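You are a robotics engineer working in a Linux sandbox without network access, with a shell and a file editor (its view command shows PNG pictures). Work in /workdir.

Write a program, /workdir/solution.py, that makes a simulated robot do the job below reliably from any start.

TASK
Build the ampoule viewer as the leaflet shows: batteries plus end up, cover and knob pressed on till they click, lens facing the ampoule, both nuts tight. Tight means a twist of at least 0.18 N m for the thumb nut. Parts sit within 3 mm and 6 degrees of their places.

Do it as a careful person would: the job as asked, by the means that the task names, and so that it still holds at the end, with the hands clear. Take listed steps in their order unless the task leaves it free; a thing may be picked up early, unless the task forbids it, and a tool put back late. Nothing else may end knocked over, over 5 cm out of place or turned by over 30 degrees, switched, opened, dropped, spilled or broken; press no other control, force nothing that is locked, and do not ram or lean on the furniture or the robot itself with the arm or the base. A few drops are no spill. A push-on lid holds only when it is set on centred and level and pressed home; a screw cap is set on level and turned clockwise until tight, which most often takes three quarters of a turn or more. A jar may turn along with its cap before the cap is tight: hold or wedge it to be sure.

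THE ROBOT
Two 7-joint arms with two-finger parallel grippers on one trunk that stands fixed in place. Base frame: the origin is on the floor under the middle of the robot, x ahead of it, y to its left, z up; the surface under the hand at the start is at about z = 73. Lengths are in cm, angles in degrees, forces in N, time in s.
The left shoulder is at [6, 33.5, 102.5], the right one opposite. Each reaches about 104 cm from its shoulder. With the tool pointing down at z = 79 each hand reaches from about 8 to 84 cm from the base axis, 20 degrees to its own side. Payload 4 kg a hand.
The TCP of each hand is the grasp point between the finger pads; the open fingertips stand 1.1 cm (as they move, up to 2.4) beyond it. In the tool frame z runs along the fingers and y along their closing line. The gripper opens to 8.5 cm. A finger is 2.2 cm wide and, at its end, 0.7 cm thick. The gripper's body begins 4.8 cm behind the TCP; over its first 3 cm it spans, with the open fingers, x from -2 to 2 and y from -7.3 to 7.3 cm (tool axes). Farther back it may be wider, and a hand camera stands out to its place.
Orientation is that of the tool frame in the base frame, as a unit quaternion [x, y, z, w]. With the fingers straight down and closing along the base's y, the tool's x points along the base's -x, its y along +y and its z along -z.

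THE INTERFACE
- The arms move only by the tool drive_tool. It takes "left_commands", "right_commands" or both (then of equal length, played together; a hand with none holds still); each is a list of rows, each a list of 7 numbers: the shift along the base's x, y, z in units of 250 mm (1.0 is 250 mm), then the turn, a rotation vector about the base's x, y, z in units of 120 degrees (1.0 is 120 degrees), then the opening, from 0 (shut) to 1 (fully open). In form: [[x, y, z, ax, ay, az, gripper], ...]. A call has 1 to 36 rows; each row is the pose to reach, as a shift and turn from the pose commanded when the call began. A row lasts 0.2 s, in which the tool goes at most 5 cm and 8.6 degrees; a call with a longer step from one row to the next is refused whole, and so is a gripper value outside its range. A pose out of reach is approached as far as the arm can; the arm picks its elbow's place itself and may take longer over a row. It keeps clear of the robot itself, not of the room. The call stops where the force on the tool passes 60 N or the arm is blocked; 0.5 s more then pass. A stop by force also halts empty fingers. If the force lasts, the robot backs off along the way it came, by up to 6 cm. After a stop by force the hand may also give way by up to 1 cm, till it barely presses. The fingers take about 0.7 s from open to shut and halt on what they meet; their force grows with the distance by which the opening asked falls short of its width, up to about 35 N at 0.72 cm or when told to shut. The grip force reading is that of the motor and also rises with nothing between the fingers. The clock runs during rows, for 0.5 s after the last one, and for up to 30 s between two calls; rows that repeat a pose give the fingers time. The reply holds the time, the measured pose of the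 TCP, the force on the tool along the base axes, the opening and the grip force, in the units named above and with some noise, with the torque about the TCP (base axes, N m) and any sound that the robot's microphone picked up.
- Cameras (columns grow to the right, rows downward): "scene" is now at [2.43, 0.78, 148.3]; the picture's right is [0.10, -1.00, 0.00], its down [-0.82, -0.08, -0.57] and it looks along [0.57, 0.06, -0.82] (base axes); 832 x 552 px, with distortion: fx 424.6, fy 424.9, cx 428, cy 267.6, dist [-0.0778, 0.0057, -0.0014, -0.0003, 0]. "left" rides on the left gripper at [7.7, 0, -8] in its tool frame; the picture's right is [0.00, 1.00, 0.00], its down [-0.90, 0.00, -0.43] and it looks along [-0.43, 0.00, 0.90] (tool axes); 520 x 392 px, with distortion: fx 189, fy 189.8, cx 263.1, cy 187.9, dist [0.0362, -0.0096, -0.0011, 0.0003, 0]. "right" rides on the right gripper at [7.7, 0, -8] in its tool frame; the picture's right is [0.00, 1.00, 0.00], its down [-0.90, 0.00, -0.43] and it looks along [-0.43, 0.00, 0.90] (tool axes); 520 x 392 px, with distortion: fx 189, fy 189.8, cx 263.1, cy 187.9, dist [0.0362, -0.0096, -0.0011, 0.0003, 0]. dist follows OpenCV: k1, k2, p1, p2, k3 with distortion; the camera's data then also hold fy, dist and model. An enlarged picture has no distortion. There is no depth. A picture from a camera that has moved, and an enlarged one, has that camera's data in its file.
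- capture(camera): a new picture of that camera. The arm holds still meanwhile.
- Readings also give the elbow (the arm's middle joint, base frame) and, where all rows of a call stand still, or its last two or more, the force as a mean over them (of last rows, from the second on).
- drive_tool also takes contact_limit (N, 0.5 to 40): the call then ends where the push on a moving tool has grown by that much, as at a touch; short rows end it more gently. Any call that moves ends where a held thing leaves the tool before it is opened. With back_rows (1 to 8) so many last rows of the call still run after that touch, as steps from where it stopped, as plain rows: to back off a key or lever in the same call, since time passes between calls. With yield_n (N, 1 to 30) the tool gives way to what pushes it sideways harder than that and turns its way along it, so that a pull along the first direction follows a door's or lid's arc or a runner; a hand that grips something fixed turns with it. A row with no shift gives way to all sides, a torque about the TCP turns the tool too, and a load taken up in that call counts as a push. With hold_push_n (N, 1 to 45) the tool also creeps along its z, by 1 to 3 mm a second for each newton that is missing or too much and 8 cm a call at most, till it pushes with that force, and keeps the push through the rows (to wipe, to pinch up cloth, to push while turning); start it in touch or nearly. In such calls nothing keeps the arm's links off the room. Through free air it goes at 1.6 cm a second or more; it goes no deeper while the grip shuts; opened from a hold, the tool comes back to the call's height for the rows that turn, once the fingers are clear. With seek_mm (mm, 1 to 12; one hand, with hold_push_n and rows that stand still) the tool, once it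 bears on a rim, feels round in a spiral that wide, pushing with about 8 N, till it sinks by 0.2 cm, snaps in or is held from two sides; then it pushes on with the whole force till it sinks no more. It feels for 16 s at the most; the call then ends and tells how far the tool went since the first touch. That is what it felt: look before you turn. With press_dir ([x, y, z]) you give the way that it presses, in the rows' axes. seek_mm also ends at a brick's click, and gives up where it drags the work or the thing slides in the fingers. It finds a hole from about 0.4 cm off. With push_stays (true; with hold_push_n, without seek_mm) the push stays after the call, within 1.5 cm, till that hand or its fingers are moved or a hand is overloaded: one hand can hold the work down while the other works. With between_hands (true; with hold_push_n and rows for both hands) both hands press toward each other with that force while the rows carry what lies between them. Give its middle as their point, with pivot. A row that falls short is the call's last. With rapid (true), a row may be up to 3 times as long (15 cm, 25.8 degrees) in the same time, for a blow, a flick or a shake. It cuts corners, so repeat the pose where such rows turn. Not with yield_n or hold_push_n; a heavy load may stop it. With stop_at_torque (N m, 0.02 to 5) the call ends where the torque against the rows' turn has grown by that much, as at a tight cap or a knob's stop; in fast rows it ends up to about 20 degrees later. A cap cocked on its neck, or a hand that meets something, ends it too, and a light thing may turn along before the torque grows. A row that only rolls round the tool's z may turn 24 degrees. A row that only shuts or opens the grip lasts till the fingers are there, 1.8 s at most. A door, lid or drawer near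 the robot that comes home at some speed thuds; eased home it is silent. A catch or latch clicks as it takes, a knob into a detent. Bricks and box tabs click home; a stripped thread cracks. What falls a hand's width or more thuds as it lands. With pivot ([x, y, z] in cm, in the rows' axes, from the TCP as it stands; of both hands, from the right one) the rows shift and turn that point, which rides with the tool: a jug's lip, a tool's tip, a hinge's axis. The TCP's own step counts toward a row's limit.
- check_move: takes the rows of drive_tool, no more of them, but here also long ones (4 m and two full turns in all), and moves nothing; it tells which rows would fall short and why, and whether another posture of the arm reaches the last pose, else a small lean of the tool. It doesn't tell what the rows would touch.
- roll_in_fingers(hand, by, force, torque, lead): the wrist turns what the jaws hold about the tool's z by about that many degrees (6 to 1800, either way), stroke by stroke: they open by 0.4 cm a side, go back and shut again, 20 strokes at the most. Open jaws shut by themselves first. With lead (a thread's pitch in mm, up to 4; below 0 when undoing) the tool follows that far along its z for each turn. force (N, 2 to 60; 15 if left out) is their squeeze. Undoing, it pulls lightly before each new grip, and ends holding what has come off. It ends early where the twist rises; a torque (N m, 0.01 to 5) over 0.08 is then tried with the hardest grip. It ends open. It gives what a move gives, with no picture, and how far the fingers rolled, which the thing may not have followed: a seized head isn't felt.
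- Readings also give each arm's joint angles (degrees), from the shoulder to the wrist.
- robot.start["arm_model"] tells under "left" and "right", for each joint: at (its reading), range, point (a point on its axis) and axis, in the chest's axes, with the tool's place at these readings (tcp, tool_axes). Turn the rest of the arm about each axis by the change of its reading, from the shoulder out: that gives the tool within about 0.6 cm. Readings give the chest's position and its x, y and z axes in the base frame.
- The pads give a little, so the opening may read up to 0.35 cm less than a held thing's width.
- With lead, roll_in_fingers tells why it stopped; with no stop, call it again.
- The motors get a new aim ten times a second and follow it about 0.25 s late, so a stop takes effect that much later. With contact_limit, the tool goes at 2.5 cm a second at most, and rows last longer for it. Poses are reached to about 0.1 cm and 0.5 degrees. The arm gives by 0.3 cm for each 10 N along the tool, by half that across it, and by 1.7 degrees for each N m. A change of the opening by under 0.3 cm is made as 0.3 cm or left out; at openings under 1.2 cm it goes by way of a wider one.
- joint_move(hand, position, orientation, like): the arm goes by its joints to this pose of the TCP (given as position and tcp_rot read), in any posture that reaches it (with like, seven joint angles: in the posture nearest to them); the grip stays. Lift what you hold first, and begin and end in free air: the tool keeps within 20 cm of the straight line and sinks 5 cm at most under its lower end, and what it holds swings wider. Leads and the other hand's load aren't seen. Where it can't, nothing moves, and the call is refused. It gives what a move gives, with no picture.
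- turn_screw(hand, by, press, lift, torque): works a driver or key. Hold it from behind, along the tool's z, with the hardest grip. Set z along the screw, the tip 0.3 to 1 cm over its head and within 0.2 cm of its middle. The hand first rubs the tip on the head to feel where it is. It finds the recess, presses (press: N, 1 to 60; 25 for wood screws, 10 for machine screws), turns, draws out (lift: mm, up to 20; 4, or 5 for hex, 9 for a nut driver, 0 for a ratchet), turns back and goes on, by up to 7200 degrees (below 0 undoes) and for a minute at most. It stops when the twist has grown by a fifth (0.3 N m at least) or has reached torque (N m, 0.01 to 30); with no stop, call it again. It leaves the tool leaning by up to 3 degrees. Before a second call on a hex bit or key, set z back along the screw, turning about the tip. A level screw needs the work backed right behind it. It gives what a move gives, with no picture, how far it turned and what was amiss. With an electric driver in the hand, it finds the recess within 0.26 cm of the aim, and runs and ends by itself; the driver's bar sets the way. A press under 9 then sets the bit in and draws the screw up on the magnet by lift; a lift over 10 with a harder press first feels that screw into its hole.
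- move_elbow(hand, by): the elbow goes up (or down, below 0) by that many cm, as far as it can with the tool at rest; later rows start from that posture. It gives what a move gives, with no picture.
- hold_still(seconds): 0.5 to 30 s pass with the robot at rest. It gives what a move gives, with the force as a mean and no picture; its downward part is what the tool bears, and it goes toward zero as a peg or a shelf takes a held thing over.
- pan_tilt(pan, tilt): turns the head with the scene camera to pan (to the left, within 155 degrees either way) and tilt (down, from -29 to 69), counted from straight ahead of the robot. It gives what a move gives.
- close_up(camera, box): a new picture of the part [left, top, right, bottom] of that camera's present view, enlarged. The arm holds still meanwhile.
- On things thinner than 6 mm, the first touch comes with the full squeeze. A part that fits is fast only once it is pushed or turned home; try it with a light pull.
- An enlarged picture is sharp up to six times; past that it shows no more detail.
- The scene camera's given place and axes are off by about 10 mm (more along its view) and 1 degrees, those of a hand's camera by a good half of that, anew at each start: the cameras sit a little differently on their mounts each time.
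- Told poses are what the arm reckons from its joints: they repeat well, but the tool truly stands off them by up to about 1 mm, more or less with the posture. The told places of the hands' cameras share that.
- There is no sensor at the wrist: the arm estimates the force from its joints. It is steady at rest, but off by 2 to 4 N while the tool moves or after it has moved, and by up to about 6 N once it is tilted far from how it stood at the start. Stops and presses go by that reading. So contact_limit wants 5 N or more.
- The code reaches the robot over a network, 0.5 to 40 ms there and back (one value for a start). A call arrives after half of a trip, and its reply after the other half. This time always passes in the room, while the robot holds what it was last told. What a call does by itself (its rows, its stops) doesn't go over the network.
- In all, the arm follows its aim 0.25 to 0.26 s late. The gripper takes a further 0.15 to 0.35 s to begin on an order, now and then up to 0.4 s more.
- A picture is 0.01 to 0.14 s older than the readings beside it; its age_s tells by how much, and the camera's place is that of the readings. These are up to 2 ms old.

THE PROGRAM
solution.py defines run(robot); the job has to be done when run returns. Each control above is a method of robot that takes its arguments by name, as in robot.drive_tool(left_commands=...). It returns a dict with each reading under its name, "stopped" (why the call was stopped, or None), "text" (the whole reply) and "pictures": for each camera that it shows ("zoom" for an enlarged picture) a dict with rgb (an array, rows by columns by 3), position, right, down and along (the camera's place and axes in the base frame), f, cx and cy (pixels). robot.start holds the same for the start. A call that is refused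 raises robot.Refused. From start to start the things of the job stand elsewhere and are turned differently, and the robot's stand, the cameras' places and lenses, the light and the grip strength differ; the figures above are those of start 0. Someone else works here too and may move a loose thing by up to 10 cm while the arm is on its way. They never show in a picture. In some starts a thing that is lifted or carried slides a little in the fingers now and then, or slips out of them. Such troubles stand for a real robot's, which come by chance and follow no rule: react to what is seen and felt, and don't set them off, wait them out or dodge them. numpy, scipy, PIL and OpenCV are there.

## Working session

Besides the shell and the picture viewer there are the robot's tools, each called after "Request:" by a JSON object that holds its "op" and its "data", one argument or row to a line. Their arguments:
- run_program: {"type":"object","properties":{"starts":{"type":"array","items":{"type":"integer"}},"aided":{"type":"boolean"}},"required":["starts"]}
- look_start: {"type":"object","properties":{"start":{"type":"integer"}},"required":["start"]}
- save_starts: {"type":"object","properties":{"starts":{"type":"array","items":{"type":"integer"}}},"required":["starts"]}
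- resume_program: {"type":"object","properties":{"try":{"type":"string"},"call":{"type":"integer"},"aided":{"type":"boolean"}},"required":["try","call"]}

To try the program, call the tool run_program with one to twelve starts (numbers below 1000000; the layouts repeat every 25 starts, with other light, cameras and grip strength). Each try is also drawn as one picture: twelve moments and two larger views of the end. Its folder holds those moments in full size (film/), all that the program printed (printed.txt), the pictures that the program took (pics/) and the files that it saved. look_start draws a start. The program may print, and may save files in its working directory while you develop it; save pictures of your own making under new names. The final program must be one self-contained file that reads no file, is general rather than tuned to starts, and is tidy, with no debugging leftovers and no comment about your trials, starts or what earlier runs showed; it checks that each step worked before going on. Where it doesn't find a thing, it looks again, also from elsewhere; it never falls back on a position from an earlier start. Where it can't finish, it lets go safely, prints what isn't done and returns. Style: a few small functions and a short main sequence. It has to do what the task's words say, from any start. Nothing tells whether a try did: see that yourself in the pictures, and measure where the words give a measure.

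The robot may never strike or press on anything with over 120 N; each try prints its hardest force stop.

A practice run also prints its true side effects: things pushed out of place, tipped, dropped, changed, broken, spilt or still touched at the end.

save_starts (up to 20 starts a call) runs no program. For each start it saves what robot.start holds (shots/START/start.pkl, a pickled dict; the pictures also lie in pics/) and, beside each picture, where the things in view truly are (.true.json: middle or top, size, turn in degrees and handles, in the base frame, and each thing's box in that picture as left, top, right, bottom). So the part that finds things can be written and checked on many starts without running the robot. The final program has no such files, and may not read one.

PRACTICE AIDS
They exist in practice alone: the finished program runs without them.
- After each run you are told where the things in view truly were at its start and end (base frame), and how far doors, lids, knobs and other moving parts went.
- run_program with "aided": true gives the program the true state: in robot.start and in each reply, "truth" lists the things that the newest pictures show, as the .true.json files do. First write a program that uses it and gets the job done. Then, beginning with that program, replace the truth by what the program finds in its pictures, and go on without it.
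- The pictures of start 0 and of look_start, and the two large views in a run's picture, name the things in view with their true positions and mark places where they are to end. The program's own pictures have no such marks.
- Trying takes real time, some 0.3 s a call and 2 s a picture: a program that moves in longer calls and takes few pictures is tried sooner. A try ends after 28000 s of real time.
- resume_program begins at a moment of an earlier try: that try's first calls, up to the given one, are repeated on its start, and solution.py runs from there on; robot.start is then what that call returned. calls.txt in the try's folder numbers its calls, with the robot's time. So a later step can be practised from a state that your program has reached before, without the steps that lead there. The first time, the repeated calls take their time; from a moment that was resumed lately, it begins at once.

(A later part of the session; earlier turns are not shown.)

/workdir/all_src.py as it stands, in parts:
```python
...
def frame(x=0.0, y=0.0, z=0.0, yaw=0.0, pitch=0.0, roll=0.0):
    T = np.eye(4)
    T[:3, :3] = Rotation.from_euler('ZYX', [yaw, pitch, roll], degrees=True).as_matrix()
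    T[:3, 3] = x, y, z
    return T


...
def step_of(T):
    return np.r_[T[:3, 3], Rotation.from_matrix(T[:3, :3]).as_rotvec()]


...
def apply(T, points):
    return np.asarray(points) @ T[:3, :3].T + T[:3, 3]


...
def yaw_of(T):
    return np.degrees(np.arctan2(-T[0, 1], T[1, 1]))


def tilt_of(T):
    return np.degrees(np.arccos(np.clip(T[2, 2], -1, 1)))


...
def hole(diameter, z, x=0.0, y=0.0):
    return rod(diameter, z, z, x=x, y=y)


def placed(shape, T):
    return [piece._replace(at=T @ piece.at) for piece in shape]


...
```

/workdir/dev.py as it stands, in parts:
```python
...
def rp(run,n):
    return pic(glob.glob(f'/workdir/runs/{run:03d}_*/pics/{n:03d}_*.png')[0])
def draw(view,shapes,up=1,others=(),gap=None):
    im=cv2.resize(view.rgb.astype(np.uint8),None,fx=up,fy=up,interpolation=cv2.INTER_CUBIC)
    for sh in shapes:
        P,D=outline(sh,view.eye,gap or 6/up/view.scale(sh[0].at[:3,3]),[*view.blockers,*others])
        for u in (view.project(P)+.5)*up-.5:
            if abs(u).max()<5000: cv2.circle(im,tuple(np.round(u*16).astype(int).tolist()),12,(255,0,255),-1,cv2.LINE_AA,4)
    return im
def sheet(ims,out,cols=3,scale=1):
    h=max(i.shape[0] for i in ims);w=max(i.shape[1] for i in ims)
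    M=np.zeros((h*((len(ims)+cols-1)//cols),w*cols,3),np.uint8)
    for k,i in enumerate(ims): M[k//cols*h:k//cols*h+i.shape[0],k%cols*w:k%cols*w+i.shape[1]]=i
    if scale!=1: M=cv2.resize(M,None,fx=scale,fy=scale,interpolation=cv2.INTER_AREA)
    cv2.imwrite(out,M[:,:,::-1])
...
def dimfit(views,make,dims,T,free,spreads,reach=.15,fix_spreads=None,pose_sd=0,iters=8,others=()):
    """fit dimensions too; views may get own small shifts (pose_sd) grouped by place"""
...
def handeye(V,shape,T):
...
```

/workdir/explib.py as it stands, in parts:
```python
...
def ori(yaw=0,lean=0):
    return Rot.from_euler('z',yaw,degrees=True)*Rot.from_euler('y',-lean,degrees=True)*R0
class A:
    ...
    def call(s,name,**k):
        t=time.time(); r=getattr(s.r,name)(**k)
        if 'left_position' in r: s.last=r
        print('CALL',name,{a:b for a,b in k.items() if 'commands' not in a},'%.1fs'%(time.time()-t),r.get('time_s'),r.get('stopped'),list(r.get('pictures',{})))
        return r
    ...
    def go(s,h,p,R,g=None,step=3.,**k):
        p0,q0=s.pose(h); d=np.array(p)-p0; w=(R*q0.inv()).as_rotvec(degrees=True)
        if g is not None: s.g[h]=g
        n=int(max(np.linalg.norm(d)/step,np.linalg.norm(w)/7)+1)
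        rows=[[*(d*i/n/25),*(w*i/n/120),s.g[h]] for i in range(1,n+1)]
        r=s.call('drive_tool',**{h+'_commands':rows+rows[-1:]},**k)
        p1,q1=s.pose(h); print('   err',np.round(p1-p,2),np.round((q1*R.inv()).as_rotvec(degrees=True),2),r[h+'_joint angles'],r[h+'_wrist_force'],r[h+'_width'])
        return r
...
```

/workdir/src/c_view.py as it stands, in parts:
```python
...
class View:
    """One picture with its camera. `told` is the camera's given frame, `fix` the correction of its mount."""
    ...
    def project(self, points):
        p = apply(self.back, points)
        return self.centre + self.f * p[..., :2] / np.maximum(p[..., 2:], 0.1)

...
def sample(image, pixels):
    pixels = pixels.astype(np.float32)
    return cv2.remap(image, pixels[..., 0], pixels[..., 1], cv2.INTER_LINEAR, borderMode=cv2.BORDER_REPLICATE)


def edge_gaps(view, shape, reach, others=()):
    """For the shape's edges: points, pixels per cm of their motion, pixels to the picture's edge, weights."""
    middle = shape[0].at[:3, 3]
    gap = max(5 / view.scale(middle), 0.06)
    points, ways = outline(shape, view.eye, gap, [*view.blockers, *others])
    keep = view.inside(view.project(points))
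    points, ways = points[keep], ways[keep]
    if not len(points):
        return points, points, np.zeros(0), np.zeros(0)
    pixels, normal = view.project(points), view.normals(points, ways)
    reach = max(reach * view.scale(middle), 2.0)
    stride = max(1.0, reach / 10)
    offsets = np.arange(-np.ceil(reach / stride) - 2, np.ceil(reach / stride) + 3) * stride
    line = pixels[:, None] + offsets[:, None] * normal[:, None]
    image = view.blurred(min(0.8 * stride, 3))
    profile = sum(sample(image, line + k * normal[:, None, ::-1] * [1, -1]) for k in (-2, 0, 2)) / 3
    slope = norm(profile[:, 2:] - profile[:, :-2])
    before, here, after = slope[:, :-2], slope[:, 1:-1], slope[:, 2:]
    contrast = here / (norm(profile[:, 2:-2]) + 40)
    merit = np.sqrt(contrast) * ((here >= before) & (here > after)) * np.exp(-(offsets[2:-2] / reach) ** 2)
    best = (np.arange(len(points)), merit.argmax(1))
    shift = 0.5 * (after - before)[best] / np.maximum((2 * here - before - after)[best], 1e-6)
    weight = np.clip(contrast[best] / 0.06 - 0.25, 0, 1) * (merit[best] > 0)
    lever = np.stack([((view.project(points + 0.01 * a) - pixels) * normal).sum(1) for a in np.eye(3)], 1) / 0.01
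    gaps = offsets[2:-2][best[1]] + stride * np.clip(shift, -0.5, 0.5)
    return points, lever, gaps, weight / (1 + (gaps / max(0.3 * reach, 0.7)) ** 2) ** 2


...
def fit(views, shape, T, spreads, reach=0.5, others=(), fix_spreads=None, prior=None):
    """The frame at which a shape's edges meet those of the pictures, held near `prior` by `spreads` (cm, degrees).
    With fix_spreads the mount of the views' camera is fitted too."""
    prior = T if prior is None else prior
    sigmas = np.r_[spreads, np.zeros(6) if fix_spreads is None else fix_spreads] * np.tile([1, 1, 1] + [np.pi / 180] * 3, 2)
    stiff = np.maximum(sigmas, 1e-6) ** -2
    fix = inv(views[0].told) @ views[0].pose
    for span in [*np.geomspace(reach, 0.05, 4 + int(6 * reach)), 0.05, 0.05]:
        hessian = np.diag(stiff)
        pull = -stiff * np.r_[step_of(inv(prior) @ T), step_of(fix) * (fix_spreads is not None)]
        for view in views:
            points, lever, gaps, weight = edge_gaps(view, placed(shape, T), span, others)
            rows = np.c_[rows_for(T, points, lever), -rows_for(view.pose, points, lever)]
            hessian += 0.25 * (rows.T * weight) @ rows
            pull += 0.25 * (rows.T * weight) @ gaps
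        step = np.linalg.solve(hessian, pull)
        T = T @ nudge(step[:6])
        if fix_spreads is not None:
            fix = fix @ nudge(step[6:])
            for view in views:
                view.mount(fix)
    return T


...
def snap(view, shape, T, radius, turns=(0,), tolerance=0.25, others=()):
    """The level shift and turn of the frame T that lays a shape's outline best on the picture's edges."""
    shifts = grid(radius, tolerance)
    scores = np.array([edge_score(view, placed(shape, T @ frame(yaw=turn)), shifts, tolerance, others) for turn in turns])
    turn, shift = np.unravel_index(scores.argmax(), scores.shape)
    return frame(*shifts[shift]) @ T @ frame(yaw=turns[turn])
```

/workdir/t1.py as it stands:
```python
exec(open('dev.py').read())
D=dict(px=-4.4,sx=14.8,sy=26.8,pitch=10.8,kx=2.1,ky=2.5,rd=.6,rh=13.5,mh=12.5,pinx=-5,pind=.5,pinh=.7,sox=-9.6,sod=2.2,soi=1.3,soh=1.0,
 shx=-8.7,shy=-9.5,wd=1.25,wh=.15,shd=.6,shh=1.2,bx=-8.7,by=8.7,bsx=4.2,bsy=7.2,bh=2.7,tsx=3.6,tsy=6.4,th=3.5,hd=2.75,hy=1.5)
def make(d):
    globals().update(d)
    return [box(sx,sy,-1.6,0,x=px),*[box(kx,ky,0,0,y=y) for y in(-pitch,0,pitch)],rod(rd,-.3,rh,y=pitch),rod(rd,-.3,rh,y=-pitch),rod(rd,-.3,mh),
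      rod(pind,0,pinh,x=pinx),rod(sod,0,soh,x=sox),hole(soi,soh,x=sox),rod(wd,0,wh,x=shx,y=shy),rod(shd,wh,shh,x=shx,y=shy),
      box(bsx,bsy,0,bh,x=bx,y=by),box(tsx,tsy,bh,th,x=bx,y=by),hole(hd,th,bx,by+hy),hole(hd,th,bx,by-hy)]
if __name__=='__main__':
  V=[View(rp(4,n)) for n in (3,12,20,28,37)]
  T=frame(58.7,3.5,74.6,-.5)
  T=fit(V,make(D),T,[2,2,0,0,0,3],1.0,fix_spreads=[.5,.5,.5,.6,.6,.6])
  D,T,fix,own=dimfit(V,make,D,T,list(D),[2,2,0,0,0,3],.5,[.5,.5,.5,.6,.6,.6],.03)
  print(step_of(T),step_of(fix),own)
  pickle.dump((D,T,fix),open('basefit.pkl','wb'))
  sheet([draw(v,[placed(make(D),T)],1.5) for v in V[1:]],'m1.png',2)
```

View /workdir/m1.png

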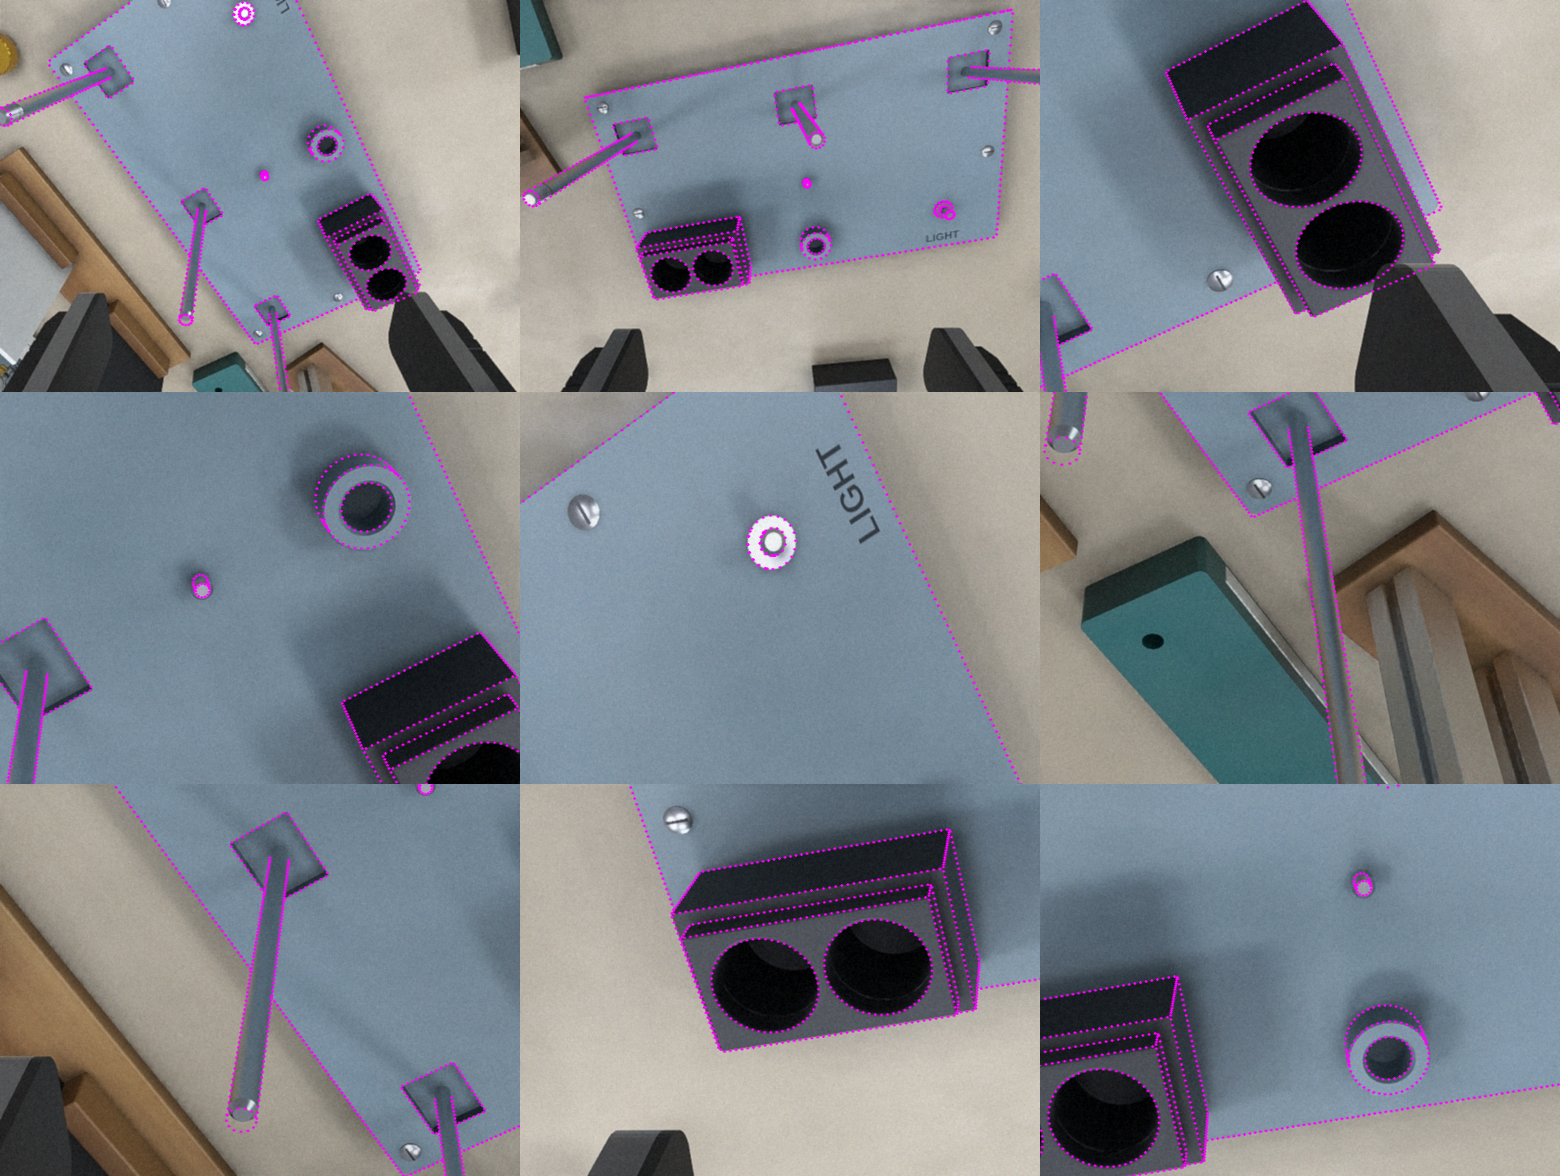

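```bash
cd /workdir; cat > t3.py <<'E'
__name__='x';exec(open('t1.py').read())
D.update(px=-4.5,sx=15,sy=27,pitch=11,kx=2.12,ky=2.52,pinx=-5.2,sox=-9.8,shx=-9,bx=-9,by=8.8,bh=2.8,th=3.6,tsx=3.44,soh=1.15,sod=2.14,soi=1.25,mh=12.2,rh=13.3)
F={}
for h,ns in(('l',(3,12,20,28,37)),('r',(84,86,88,91,93))):
    V=[View(rp(4,n)) for n in ns]
    T=handeye(V,make(D),frame(58.7,3.,74.6,0))
    T=fit(V,make(D),T,[2,2,0,0,0,3],.3,fix_spreads=[.5,.5,.5,.6,.6,.6]);F[h]=inv(V[0].told)@V[0].pose
    print(h,step_of(T)*[1,1,1,57.3,57.3,57.3],step_of(F[h])*[1,1,1,57.3,57.3,57.3])
pickle.dump(F,open('fix4.pkl','wb'))
def ringY(d,t,z): return Piece(True,frame(0,0,z,roll=90),np.array([d/2,d/2,t/2]),None,True,True)
def rimY(d,y,z): return Piece(True,frame(0,y,z,roll=-90*np.sign(y)),np.array([d/2,d/2,0]),None,False,True)
J=[('post',(46,48,50),'l',frame(57.9,28,73.8,-77),dict(a=2.4,b=2.0,h=11.2,g=.42,gd=.5,bo=.75),lambda d:[box(d['a'],d['b'],0,d['h']),hole(d['bo'],d['h']),*[box(d['gd'],d['g'],d['h'],d['h'],x=s*(d['a']-d['gd'])/2) for s in(1,-1)]],[1,1,0,0,0,3]),
('panel',(53,55,57),'l',frame(70.7,10.3,73.8,-91),dict(a=9.4,b=.3,h=10.7),lambda d:[box(d['a'],d['b'],0,d['h'])],[1,1,0,3,0,3]),
('bar',(60,62,64),'l',frame(66.7,30.1,73,-89),dict(a=26,b=5,h=1.6,o=.8,d=.72,p=11),lambda d:[box(d['a'],d['b'],0,d['h']),*[hole(d['d'],d['h'],x=k*d['p'],y=d['o']) for k in(-1,0,1)]],[1,1,0,0,0,3]),
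('battery',(74,76,78),'l',frame(37.7,24,73),dict(d=2.6,h=4.85,b=3.5,n=.7,nh=5),lambda d:[rod(d['d'],0,d['b']),rod(d['d'],d['b'],d['h']),rod(d['n'],d['h'],d['nh'])],[1,1,0,0,0,0]),
('cup',(103,105,107),'r',frame(68.2,-18.5,73),dict(d=3.2,h=2.8,i=1.9),lambda d:[rod(d['d'],0,d['h']),hole(d['i'],d['h'])],[1,1,0,0,0,0]),
('stalk',(110,112,114),'r',frame(63.2,-17.8,73),dict(d=1.2,h=3.9,t=.9,th=4),lambda d:[rod(d['d'],0,d['h']),hole(d['t'],d['th'])],[1,1,0,0,0,0]),
('lens',(117,119,121),'r',frame(62.5,-29.8,73,99),dict(d=5,t=1,z=4.1,f=2,fh=1.4,i=4.2),lambda d:[ringY(d['d'],d['t'],d['z']),rod(d['f'],0,d['fh']),rimY(d['i'],d['t']/2,d['z']),rimY(d['i'],-d['t']/2,d['z'])],[1,1,0,0,0,5]),
('ampoule',(124,126,128),'r',frame(39.6,-30.5,73.4),dict(d=1.6,z0=1.6,z1=2.3,z2=3.5,z3=4.1,t=.55,t0=6.6,t1=7.3,n=.85,n0=5.3,n1=5.8),lambda d:[rod(d['d'],d['z0'],d['z1']),rod(d['d'],d['z1'],d['z2']),rod(d['d'],d['z2'],d['z3']),rod(d['t'],d['t0'],d['t1']),rod(d['n'],d['n0'],d['n1'])],[1,1,0,1,1,0]),
('nut',(138,140,142),'r',frame(64.6,-13.2,73),dict(d=2.55,h=1.5,i=.65),lambda d:[rod(d['d'],0,d['h']),hole(d['i'],d['h'])],[1,1,0,0,0,0]),
('cover',(145,147,149),'r',frame(33.3,.9,73,87),dict(a=7.2,b=4.2,h=2.8),lambda d:[box(d['a'],d['b'],0,d['h'])],[1,1,0,0,0,3]),
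('knob',(152,154,156),'r',frame(50.3,-22.2,73),dict(d=2.2,h=1.8),lambda d:[rod(d['d'],0,d['h'])],[1,1,0,0,0,0]),
('block',(124,126,128),'r',frame(39.6,-30.5,73,-98),dict(a=16,b=4.4,h=2,x=-6),lambda d:[box(d['a'],d['b'],0,d['h'],x=d['x'])],[0,0,0,0,0,3]),
]
ims=[]
for n,ns,h,T,d,mk,sp in J:
    V=[View(rp(4,k),F[h]) for k in ns];print(n,T[:3,3],end=' ')
    d,T,_,_=dimfit(V,mk,d,T,list(d),sp,.3)
    print('   ',T[:3,3],yaw_of(T),tilt_of(T))
    ims.append(draw(V[1 if n!='bar' else 0],[placed(mk(d),T)]))
sheet(ims,'m1.png',4,.8)
E
time python3 t3.py
```

```text
l [58.834  2.627 74.6   -0.    -0.     0.067] [-0.58  -0.012 -0.588 -0.188 -0.567  0.21 ]
r [58.83   2.766 74.6    0.    -0.    -0.037] [-0.421  0.292  0.034  0.186  0.096 -0.004]
post [57.9 28.  73.8] rms px 0.317 mean w 0.52
{'a': (2.327 ±0.011), 'b': (1.922 ±0.013), 'h': (11.211 ±0.014), 'g': (0.471 ±0.027), 'gd': (0.503 ±0.018), 'bo': (0.719 ±0.024)}
    [57.942 28.145 73.8  ] -75.77475524798277 0.0
panel [70.7 10.3 73.8] rms px 0.296 mean w 0.35
{'a': (9.5 ±0.022), 'b': (0.144 ±0.01), 'h': (10.706 ±0.018)}
    [70.822 10.4   73.8  ] -90.84470284019314 0.5177272984181562
bar [66.7 30.1 73. ] rms px 0.305 mean w 0.59
{'a': (25.963 ±0.045), 'b': (5.006 ±0.018), 'h': (1.593 ±0.032), 'o': (0.691 ±0.024), 'd': (0.678 ±0.033), 'p': (11.02 ±0.032)}
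    [66.699 30.241 73.   ] -89.45250824721407 1.2074182697257333e-06
battery [37.7 24.  73. ] rms px 0.448 mean w 0.33
{'d': (2.467 ±0.009), 'h': (4.828 ±0.019), 'b': (3.392 ±0.019), 'n': (0.675 ±0.02), 'nh': (4.815 ±0.046)}
    [37.688 24.101 73.   ] -3.3193276416359255e-13 0.0
cup [ 68.2 -18.5  73. ] rms px 0.36 mean w 0.46
{'d': (3.171 ±0.007), 'h': (2.808 ±0.016), 'i': (1.7 ±0.014)}
    [ 68.263 -18.289  73.   ] 2.2417756741635485e-13 0.0
stalk [ 63.2 -17.8  73. ] rms px 0.364 mean w 0.27
{'d': (1.082 ±0.013), 'h': (3.962 ±0.066), 't': (0.917 ±0.026), 'th': (4.007 ±0.039)}
    [ 63.269 -17.642  73.   ] -1.3908563835296801e-14 0.0
lens [ 62.5 -29.8  73. ] rms px 0.497 mean w 0.12
{'d': (4.745 ±0.03), 't': (1.16 ±0.011), 'z': (3.967 ±0.022), 'f': (2.102 ±0.031), 'fh': (1.436 ±0.067), 'i': (4.323 ±0.028)}
    [ 62.631 -29.709  73.   ] 99.20847662382725 1.2074182697257333e-06
ampoule [ 39.6 -30.5  73.4] rms px 0.462 mean w 0.16
{'d': (1.531 ±0.018), 'z0': (1.517 ±0.058), 'z1': (2.261 ±0.081), 'z2': (3.488 ±0.041), 'z3': (4.054 ±0.056), 't': (0.518 ±0.036), 't0': (6.796 ±0.188), 't1': (7.315 ±0.054), 'n': (1.047 ±0.027), 'n0': (5.607 ±0.086), 'n1': (5.922 ±0.088)}
    [ 39.617 -30.307  73.4  ] 0.0028423288048023145 1.4372654152888422
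nut [ 64.6 -13.2  73. ] rms px 0.549 mean w 0.09
{'d': (2.569 ±0.02), 'h': (1.274 ±0.051), 'i': (0.586 ±0.059)}
    [ 64.705 -13.098  73.   ] -8.122729958357578e-15 0.0
cover [33.3  0.9 73. ] rms px 0.34 mean w 0.49
{'a': (7.142 ±0.012), 'b': (4.191 ±0.007), 'h': (2.689 ±0.013)}
    [33.331  1.129 73.   ] 86.7414375032826 1.4787793334710982e-06
knob [ 50.3 -22.2  73. ] rms px 0.497 mean w 0.14
{'d': (2.211 ±0.017), 'h': (1.707 ±0.043)}
    [ 50.37  -22.148  73.   ] 1.0321869810698452e-13 0.0
block [ 39.6 -30.5  73. ] rms px 0.338 mean w 0.31
{'a': (15.991 ±0.268), 'b': (4.447 ±0.008), 'h': (2.051 ±0.014), 'x': (-6.018 ±0.135)}
    [ 39.6 -30.5  73. ] -97.89887428269837 1.4787793334710982e-06
real	0m2.986s
user	0m3.065s
sys	0m0.140s
```

View /workdir/m1.png

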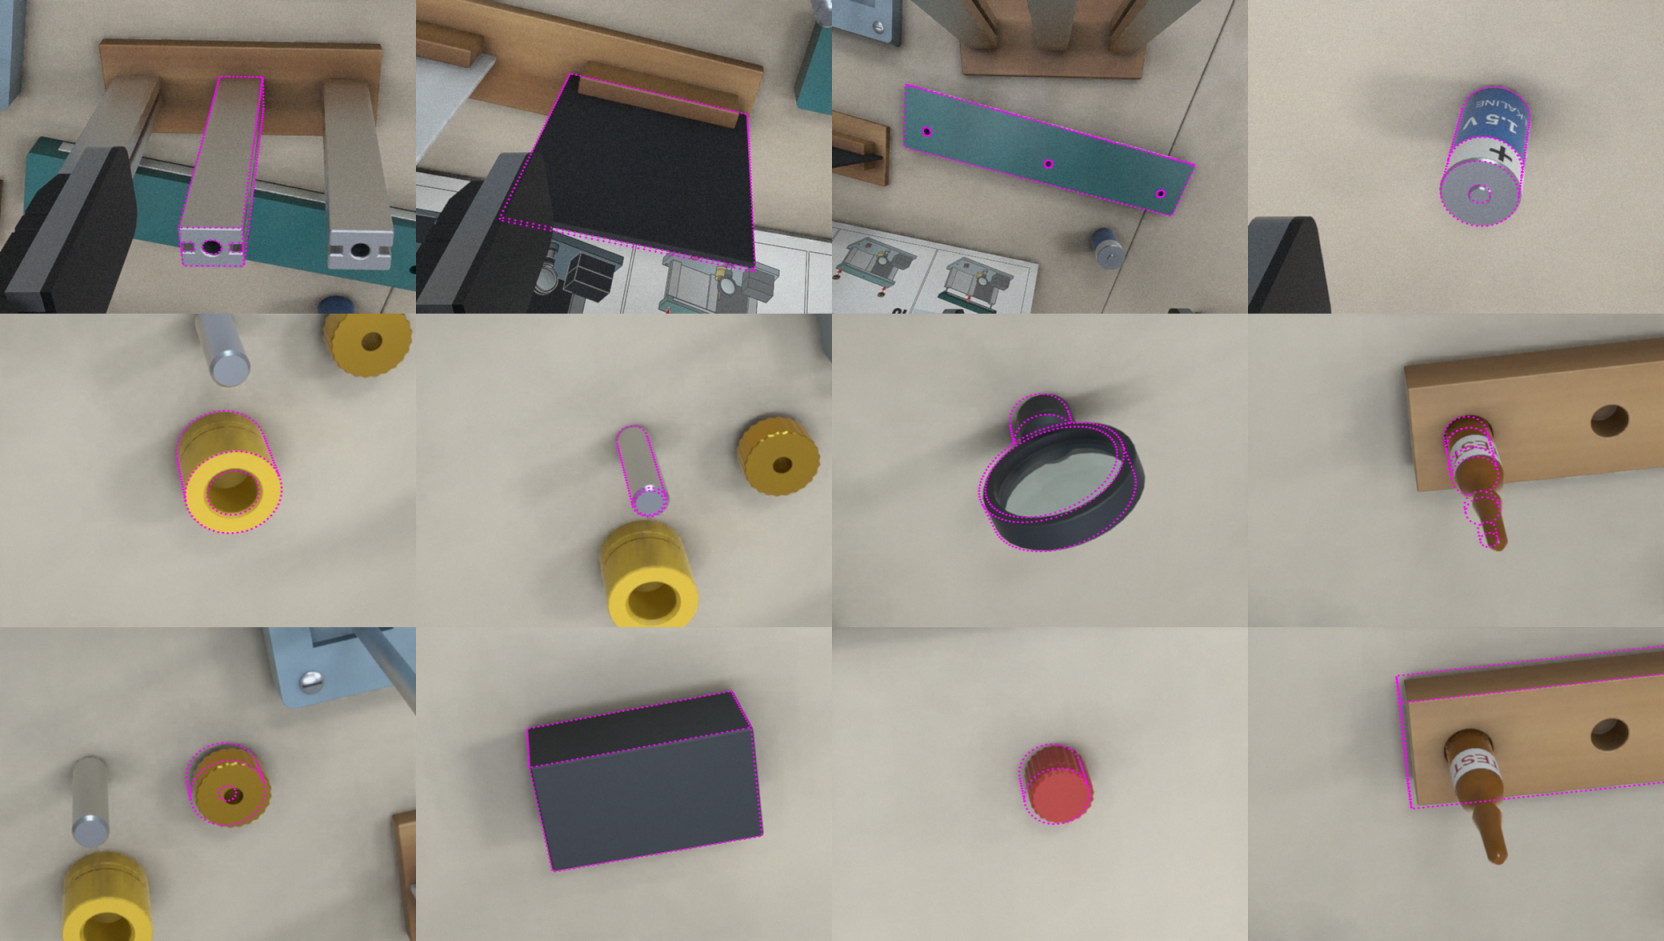

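```bash
cd /workdir; python3 - <<'E'
s=open('src/c_view.py').read()
s=s.replace("""    return points, lever, gaps, weight / (1 + (gaps / max(0.3 * reach, 0.7)) ** 2) ** 2
""","""    usual = np.quantile(np.abs(gaps[weight > 0]), 0.6) if weight.any() else 0
    return points, lever, gaps, weight / (1 + (gaps / max(2.5 * usual, 0.25 * reach, 0.8)) ** 2) ** 2
""")
s=s.replace("np.geomspace(reach, 0.05, 4 + int(6 * reach)), 0.05, 0.05]","np.geomspace(reach, 0.06, 6 + int(6 * reach)), 0.06, 0.06]")
open('src/c_view.py','w').write(s)
s=open('t3.py').read()
s=s.replace("    d,T,_,_=dimfit(V,mk,d,T,list(d),sp,.3)","    T=snap(V[1],mk(d),T,.4,tolerance=.06)\n    T=fit(V,mk(d),T,sp,.2,others=[box(8,3,73,75.6,x=70.8,y=10.4)._replace(at=frame(70.8,10.4,74.3,-91))] if n=='panel' else ())\n    d,T,_,_=dimfit(V,mk,d,T,list(d),sp,.12)")
s=s.replace("sheet(ims,'m1.png',4,.8)","sheet([ims[k] for k in(1,6,7,8,10,5)],'m1.png',3,1)")
open('t3.py','w').write(s)
E
python3 t3.py | cut -c1-230
```

```text
l [58.832  2.627 74.6   -0.    -0.     0.045] [-0.565 -0.007 -0.597 -0.187 -0.598  0.228]
r [58.831  2.764 74.6    0.    -0.    -0.048] [-0.414  0.3    0.033  0.202  0.084  0.005]
post [57.9 28.  73.8] rms px 0.459 mean w 0.66
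{'a': (2.336 ±0.009), 'b': (1.922 ±0.013), 'h': (11.226 ±0.012), 'g': (0.459 ±0.024), 'gd': (0.508 ±0.016), 'bo': (0.725 ±0.021)}
    [57.944 28.148 73.8  ] -76.09018592181417 1.9090959104164224e-06
panel [70.7 10.3 73.8] rms px 0.586 mean w 0.45
{'a': (9.47 ±0.016), 'b': (0.143 ±0.009), 'h': (10.728 ±0.017)}
    [70.812 10.411 73.8  ] -90.81690059258362 0.5068342053632588
bar [66.7 30.1 73. ] rms px 0.386 mean w 0.68
{'a': (25.958 ±0.041), 'b': (5.012 ±0.017), 'h': (1.623 ±0.03), 'o': (0.7 ±0.023), 'd': (0.677 ±0.031), 'p': (11.014 ±0.029)}
    [66.691 30.248 73.   ] -89.47795061933333 8.537736462515939e-07
battery [37.7 24.  73. ] rms px 0.832 mean w 0.69
{'d': (2.532 ±0.005), 'h': (4.759 ±0.014), 'b': (3.428 ±0.016), 'n': (0.657 ±0.012), 'nh': (5.023 ±0.033)}
    [37.684 24.13  73.   ] 1.3873426288761717e-12 0.0
cup [ 68.2 -18.5  73. ] rms px 0.637 mean w 0.73
{'d': (3.168 ±0.006), 'h': (2.824 ±0.012), 'i': (1.939 ±0.009)}
    [ 68.279 -18.29   73.   ] -5.415009994664012e-12 0.0
stalk [ 63.2 -17.8  73. ] rms px 0.485 mean w 0.58
{'d': (1.194 ±0.007), 'h': (3.938 ±0.031), 't': (0.997 ±0.012), 'th': (4.055 ±0.024)}
    [ 63.292 -17.583  73.   ] -6.563879363924044e-13 0.0
lens [ 62.5 -29.8  73. ] rms px 0.757 mean w 0.67
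{'d': (4.924 ±0.01), 't': (1.003 ±0.005), 'z': (4.009 ±0.009), 'f': (1.984 ±0.012), 'fh': (1.408 ±0.035), 'i': (4.198 ±0.013)}
    [ 62.647 -29.537  73.   ] 98.77013837246834 1.9090959104164224e-06
ampoule [ 39.6 -30.5  73.4] rms px 0.75 mean w 0.65
{'d': (1.598 ±0.008), 'z0': (1.73 ±0.038), 'z1': (2.609 ±0.021), 'z2': (3.516 ±0.021), 'z3': (3.858 ±0.022), 't': (0.634 ±0.011), 't0': (5.677 ±0.248), 't1': (7.247 ±0.032), 'n': (0.919 ±0.015), 'n0': (5.354 ±0.044), 'n1': (5.621 
    [ 39.749 -30.249  73.399] 0.0003957412858169091 0.10061036498434404
nut [ 64.6 -13.2  73. ] rms px 0.84 mean w 0.7
{'d': (2.489 ±0.007), 'h': (1.594 ±0.016), 'i': (0.637 ±0.016)}
    [ 64.672 -12.88   73.   ] -3.1426237873575205e-12 0.0
cover [33.3  0.9 73. ] rms px 0.708 mean w 0.75
{'a': (7.178 ±0.008), 'b': (4.184 ±0.006), 'h': (2.714 ±0.011)}
    [33.329  1.147 73.   ] 86.75384320243563 1.9090959104164224e-06
knob [ 50.3 -22.2  73. ] rms px 0.813 mean w 0.74
{'d': (2.161 ±0.007), 'h': (1.704 ±0.019)}
    [ 50.407 -21.959  73.   ] -2.100704495912362e-13 0.0
block [ 39.6 -30.5  73. ] rms px 0.854 mean w 0.6
{'a': (15.986 ±0.268), 'b': (4.444 ±0.007), 'h': (2.045 ±0.011), 'x': (-6.028 ±0.134)}
    [ 39.62 -30.24  73.  ] -97.96318532215554 1.2074182697257333e-06
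```

View /workdir/m1.png

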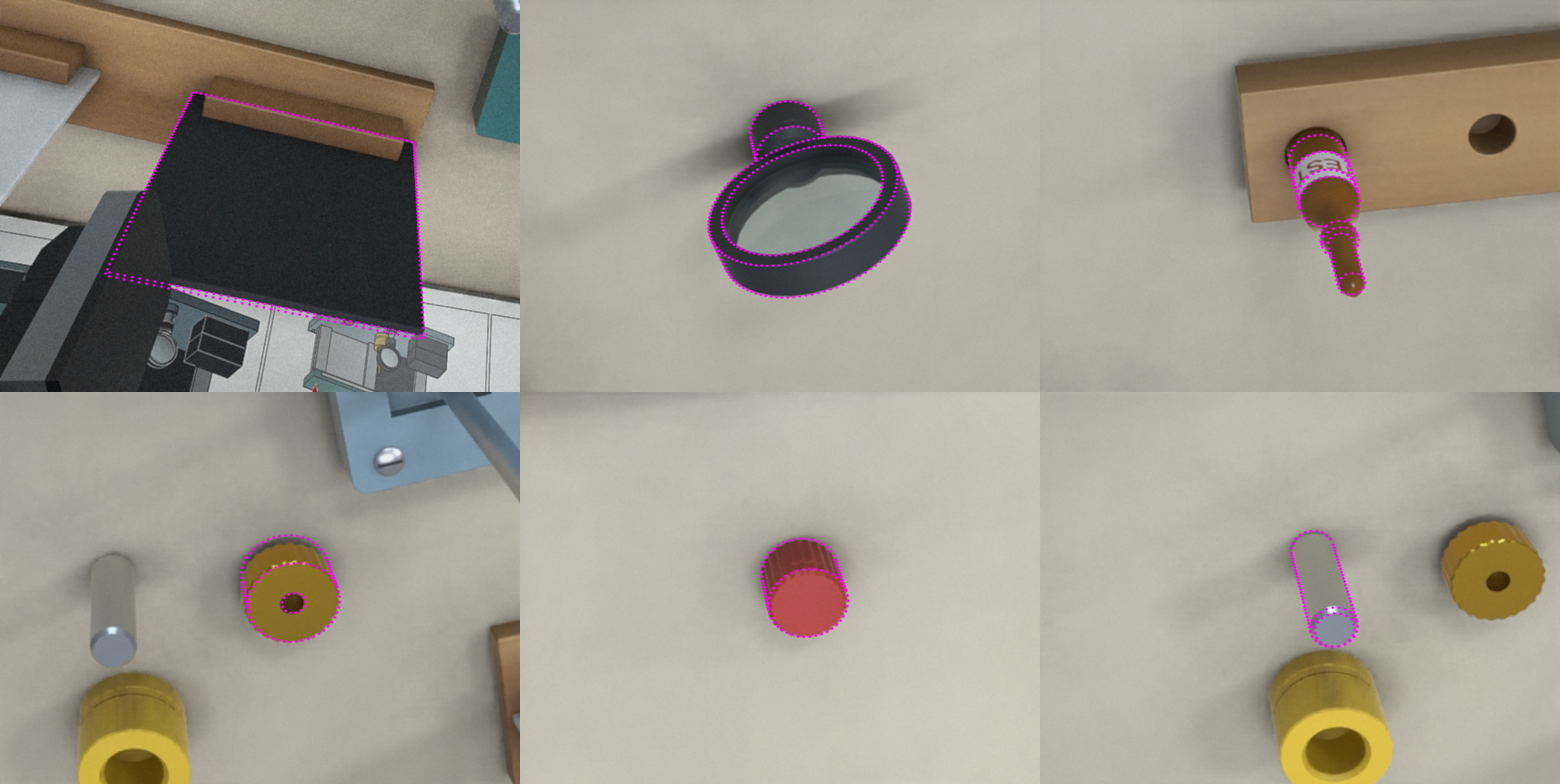

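```bash
cd /workdir; sed -i "s/        print('CALL'/        LOG('CALL'/; s/p1,q1=s.pose(h); print(/p1,q1=s.pose(h); LOG(/" explib.py; cat >> explib.py <<'E'
def LOG(*a):
    with open('log.txt','a') as f: print(*a,file=f)
E
cat explib.py > solution.py; cat >> solution.py <<'E'
def run(robot):
    a=A(robot)
    a.go('right',[40,-45,110],ori(-20))
    a.call('close_up',camera='scene',box=[300,160,500,330])
    a.go('left',[50,3,122],ori(90))
    a.go('left',[50,3,122],ori(180,29))
    for g in (1,.62,.32,.15,0):
        a.go('left',[50,3,122],ori(180,29),g); r=a.call('hold_still',seconds=.8); print(g,r['left_width'],r['left_finger_force'],r['left_position'],r['left_tcp_rot'])
        a.call('close_up',camera='scene',box=[300,0,560,130])
        a.call('capture',camera='left')
    a.go('left',[50,3,122],ori(90),.32)
    a.call('pan_tilt',pan=3,tilt=25)
    R=Rot.from_euler('y',29,degrees=True)*ori(90)
    r=a.go('left',[50,3,122],R,.32);print(r['left_position'],r['left_tcp_rot'])
    a.call('close_up',camera='scene',box=[270,60,590,330])
    a.go('left',[50,3,122],ori(90),.32)
    for g in (1,.62,.32,0):
        a.go('left',[50,3,122],ori(180,29),g); r=a.call('hold_still',seconds=.8); print(g,r['left_width'],r['left_finger_force'],r['left_position'],r['left_tcp_rot'])
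        a.call('close_up',camera='scene',box=[300,140,560,330])
E
```

```text
(no output)
```

Request:
{"op": "run_program", "data": {
  "starts": [1]
}}

```text
start 1: the program ran to its end; ended at 33 s after 41 calls; force stops 0; side effects: none; picture: runs/005_start1/film.png
truly, at the start (base frame, cm): grooved post middle [56.6, 33.5, 79.4], turned -77.0 degrees; grooved post middle [57.9, 28.0, 79.4], turned -77.0 degrees; grooved post middle [59.2, 22.6, 79.4], turned -77.0 degrees; black panel middle [70.7, 10.3, 79.1], turned -91.0 degrees; white panel middle [70.4, -2.9, 79.1], turned -91.0 degrees; lamp bar middle [66.7, 30.1, 73.8], turned -89.0 degrees; battery middle [73.6, 37.9, 75.5], turned 154.0 degrees; battery middle [37.7, 24.0, 75.5], turned -105.0 degrees; spinner cup middle [68.2, -18.5, 74.4], turned 147.0 degrees; lens stalk middle [63.2, -17.8, 75.0], turned -138.0 degrees; magnifying lens middle [62.5, -29.8, 76.3], turned 99.0 degrees; test ampoule middle [39.6, -30.5, 77.1], turned -98.0 degrees; thumb nut middle [77.4, -24.8, 73.7], turned 57.0 degrees; thumb nut middle [64.6, -13.2, 73.7], turned 95.0 degrees; battery cover middle [33.3, 0.9, 74.4], turned 87.0 degrees; dimmer knob middle [50.3, -22.2, 73.9], turned 89.0 degrees
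truly, at the end (base frame, cm): grooved post middle [56.6, 33.5, 79.4], turned -77.0 degrees; grooved post middle [57.9, 28.0, 79.4], turned -77.0 degrees; grooved post middle [59.2, 22.6, 79.4], turned -77.0 degrees; black panel middle [70.7, 10.3, 79.1], turned -91.0 degrees; white panel middle [70.4, -2.9, 79.1], turned -91.0 degrees; lamp bar middle [66.7, 30.1, 73.8], turned -89.0 degrees; battery middle [73.6, 37.9, 75.5], turned 154.0 degrees; battery middle [37.7, 24.0, 75.5], turned -105.0 degrees; spinner cup middle [68.2, -18.5, 74.4], turned 147.0 degrees; lens stalk middle [63.2, -17.8, 75.0], turned -138.0 degrees; magnifying lens middle [62.5, -29.8, 76.3], turned 99.0 degrees; test ampoule middle [39.6, -30.5, 77.1], turned -98.0 degrees; thumb nut middle [77.4, -24.8, 73.7], turned 57.0 degrees; thumb nut middle [64.6, -13.2, 73.7], turned 95.0 degrees; battery cover middle [33.3, 0.9, 74.4], turned 87.0 degrees; dimmer knob middle [50.3, -22.2, 73.9], turned 89.0 degrees
1 8.53 0.0 [49.07, 4.67, 120.56] [-0.664, 0.748, 0.005, 0.002]
0.62 5.31 0.1 [48.99, 4.66, 120.52] [-0.672, 0.741, 0.005, 0.002]
0.32 2.73 0.0 [49.0, 4.66, 120.42] [-0.678, 0.735, 0.005, 0.001]
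0.15 1.24 0.1 [48.92, 4.74, 120.33] [-0.686, 0.727, 0.007, 0.004]
0 0.0 25.0 [48.94, 4.73, 120.24] [-0.695, 0.719, 0.007, 0.004]
[48.98, 4.57, 120.29] [-0.695, 0.719, 0.007, 0.004]
1 8.53 0.2 [48.95, 4.43, 120.4] [-0.706, 0.708, 0.007, 0.003]
0.62 5.31 0.0 [48.95, 4.41, 120.27] [0.712, -0.702, -0.007, -0.003]
0.32 2.73 0.0 [48.85, 4.44, 120.24] [0.719, -0.695, -0.007, -0.003]
0 0.0 23.9 [48.83, 4.55, 120.17] [0.725, -0.688, -0.01, -0.006]
```

```bash
cd /workdir; head -12 runs/005_start1/log.txt | cut -c1-200
```

```text
CALL drive_tool {} 2.0s 2.3 None []
   err [-0.04 -0.04  0.04] [ 0.11 -0.02  0.08] [-68.9, 14.4, -62.7, 88.1, 12.7, 85.4, 166.0] [-0.3, 1.4, -1.4] 8.53
CALL close_up {'camera': 'scene', 'box': [300, 160, 500, 330]} 1.4s None None ['zoom']
CALL drive_tool {} 2.5s 5.4 None []
   err [-0.81  1.65 -1.22] [ 0.08 -0.24 -9.49] [30.3, 34.8, -10.6, 27.9, 7.0, 117.5, 63.8] [-1.3, -0.6, -0.6] 8.53
CALL drive_tool {} 1.8s 6.2 None []
   err [-0.92  1.65 -1.31] [-24.91 -21.35 -95.82] [33.1, 34.4, -0.4, 28.2, 0.2, 117.6, 64.9] [-0.7, -1.5, 0.3] 8.53
CALL drive_tool {} 0.8s 7.0 None []
   err [-0.92  1.67 -1.46] [-24.18 -21.06 -94.53] [33.4, 34.5, -0.1, 28.3, 0.5, 117.7, 63.6] [-0.9, -1.4, 0.9] 8.53
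CALL hold_still {'seconds': 0.8} 1.0s 8.2 None []
CALL close_up {'camera': 'scene', 'box': [300, 0, 560, 130]} 1.2s None None ['zoom']
CALL capture {'camera': 'left'} 0.7s None None ['left']
```

```bash
cd /workdir; cat explib.py > solution.py; cat >> solution.py <<'E'
def run(robot):
    a=A(robot)
    a.go('right',[40,-45,110],ori(-20))
    a.call('close_up',camera='scene',box=[300,160,500,330])
    a.call('pan_tilt',pan=0,tilt=35)
    x=np.array([.82,0,-.572]);z=np.array([0,-1.,0]);R=Rot.from_matrix(np.c_[x,np.cross(z,x),z])
    a.call('joint_move',hand='left',position=[50,-7,115],orientation=list(R.as_quat()))
    D=[]
    for k,gs in ((0,(1,.62,.32,.05)),(1,(.32,))):
      for g in gs:
        Q=R*Rot.from_euler('z',90*k,degrees=True)
        a.go('left',[50,-7,115],Q,g); r=a.call('hold_still',seconds=.8)
        c=a.call('close_up',camera='scene',box=[250,150,560,370])
        h=a.call('capture',camera='left')
        D.append((r,c['pictures']['zoom'],h['pictures']['left']))
    pickle.dump(D,open('grip.pkl','wb'))
E
```

```text
(no output)
```

Request:
{"op": "run_program", "data": {
  "starts": [1]
}}

```text
start 1: the program ran to its end; ended at 25 s after 24 calls; force stops 0; side effects: none; picture: runs/006_start1/film.png
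truly, at the start (base frame, cm): grooved post middle [56.6, 33.5, 79.4], turned -77.0 degrees; grooved post middle [57.9, 28.0, 79.4], turned -77.0 degrees; grooved post middle [59.2, 22.6, 79.4], turned -77.0 degrees; black panel middle [70.7, 10.3, 79.1], turned -91.0 degrees; white panel middle [70.4, -2.9, 79.1], turned -91.0 degrees; lamp bar middle [66.7, 30.1, 73.8], turned -89.0 degrees; battery middle [73.6, 37.9, 75.5], turned 154.0 degrees; battery middle [37.7, 24.0, 75.5], turned -105.0 degrees; spinner cup middle [68.2, -18.5, 74.4], turned 147.0 degrees; lens stalk middle [63.2, -17.8, 75.0], turned -138.0 degrees; magnifying lens middle [62.5, -29.8, 76.3], turned 99.0 degrees; test ampoule middle [39.6, -30.5, 77.1], turned -98.0 degrees; thumb nut middle [77.4, -24.8, 73.7], turned 57.0 degrees; thumb nut middle [64.6, -13.2, 73.7], turned 95.0 degrees; battery cover middle [33.3, 0.9, 74.4], turned 87.0 degrees; dimmer knob middle [50.3, -22.2, 73.9], turned 89.0 degrees
truly, at the end (base frame, cm): grooved post middle [56.6, 33.5, 79.4], turned -77.0 degrees; grooved post middle [57.9, 28.0, 79.4], turned -77.0 degrees; grooved post middle [59.2, 22.6, 79.4], turned -77.0 degrees; black panel middle [70.7, 10.3, 79.1], turned -91.0 degrees; white panel middle [70.4, -2.9, 79.1], turned -91.0 degrees; lamp bar middle [66.7, 30.1, 73.8], turned -89.0 degrees; battery middle [73.6, 37.9, 75.5], turned 154.0 degrees; battery middle [37.7, 24.0, 75.5], turned -105.0 degrees; spinner cup middle [68.2, -18.5, 74.4], turned 147.0 degrees; lens stalk middle [63.2, -17.8, 75.0], turned -138.0 degrees; magnifying lens middle [62.5, -29.8, 76.3], turned 99.0 degrees; test ampoule middle [39.6, -30.5, 77.1], turned -98.0 degrees; thumb nut middle [77.4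, -24.8, 73.7], turned 57.0 degrees; thumb nut middle [64.6, -13.2, 73.7], turned 95.0 degrees; battery cover middle [33.3, 0.9, 74.4], turned 87.0 degrees; dimmer knob middle [50.3, -22.2, 73.9], turned 89.0 degrees
```

```bash
cd /workdir; cat > t1g.py <<'E'
exec(open('dev.py').read())
D=pickle.load(open('runs/006_start1/grip.pkl','rb'));ims=[]
for i,(r,c,h) in enumerate(D):
    T=frame(*r['left_position']);T[:3,:3]=Rotation.from_quat(r['left_tcp_rot']).as_matrix();print(r['left_width'],r['left_position'],r['left_tcp_rot'])
    v=View(c);k=22
    A,Z=np.meshgrid(np.arange(-11,11,1/k),np.arange(-21,4,1/k))
    P=np.stack([0*A-1.1,A,Z],-1) if i<4 else np.stack([A,0*A,Z],-1)
    im=sample(v.rgb,v.project(apply(T,P)));im=(255*(im/255)**.55).astype(np.uint8)
    for z in range(-20,4,2): cv2.line(im,(0,(z+21)*k),(22*k,(z+21)*k),(255,255,0),1);cv2.putText(im,str(z),(0,(z+21)*k),0,.4,(255,0,0))
    for y in range(-10,11,2): cv2.line(im,((y+11)*k,0),((y+11)*k,25*k),(255,255,0),1);cv2.putText(im,str(y),((y+11)*k,10),0,.4,(255,0,0))
    ims.append(im)
sheet([ims[0],ims[2],ims[4]],'m1.png',3)
E
python3 t1g.py
```

```text
8.53 [50.0, -7.02, 114.99] [0.673, 0.213, -0.215, 0.675]
5.31 [49.97, -6.93, 114.98] [0.674, 0.21, -0.212, 0.676]
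2.73 [49.98, -7.02, 115.03] [0.676, 0.214, -0.208, 0.674]
0.48 [50.02, -7.01, 114.99] [0.673, 0.213, -0.215, 0.675]
2.69 [50.05, -7.02, 115.02] [0.628, -0.327, 0.329, 0.625]
```

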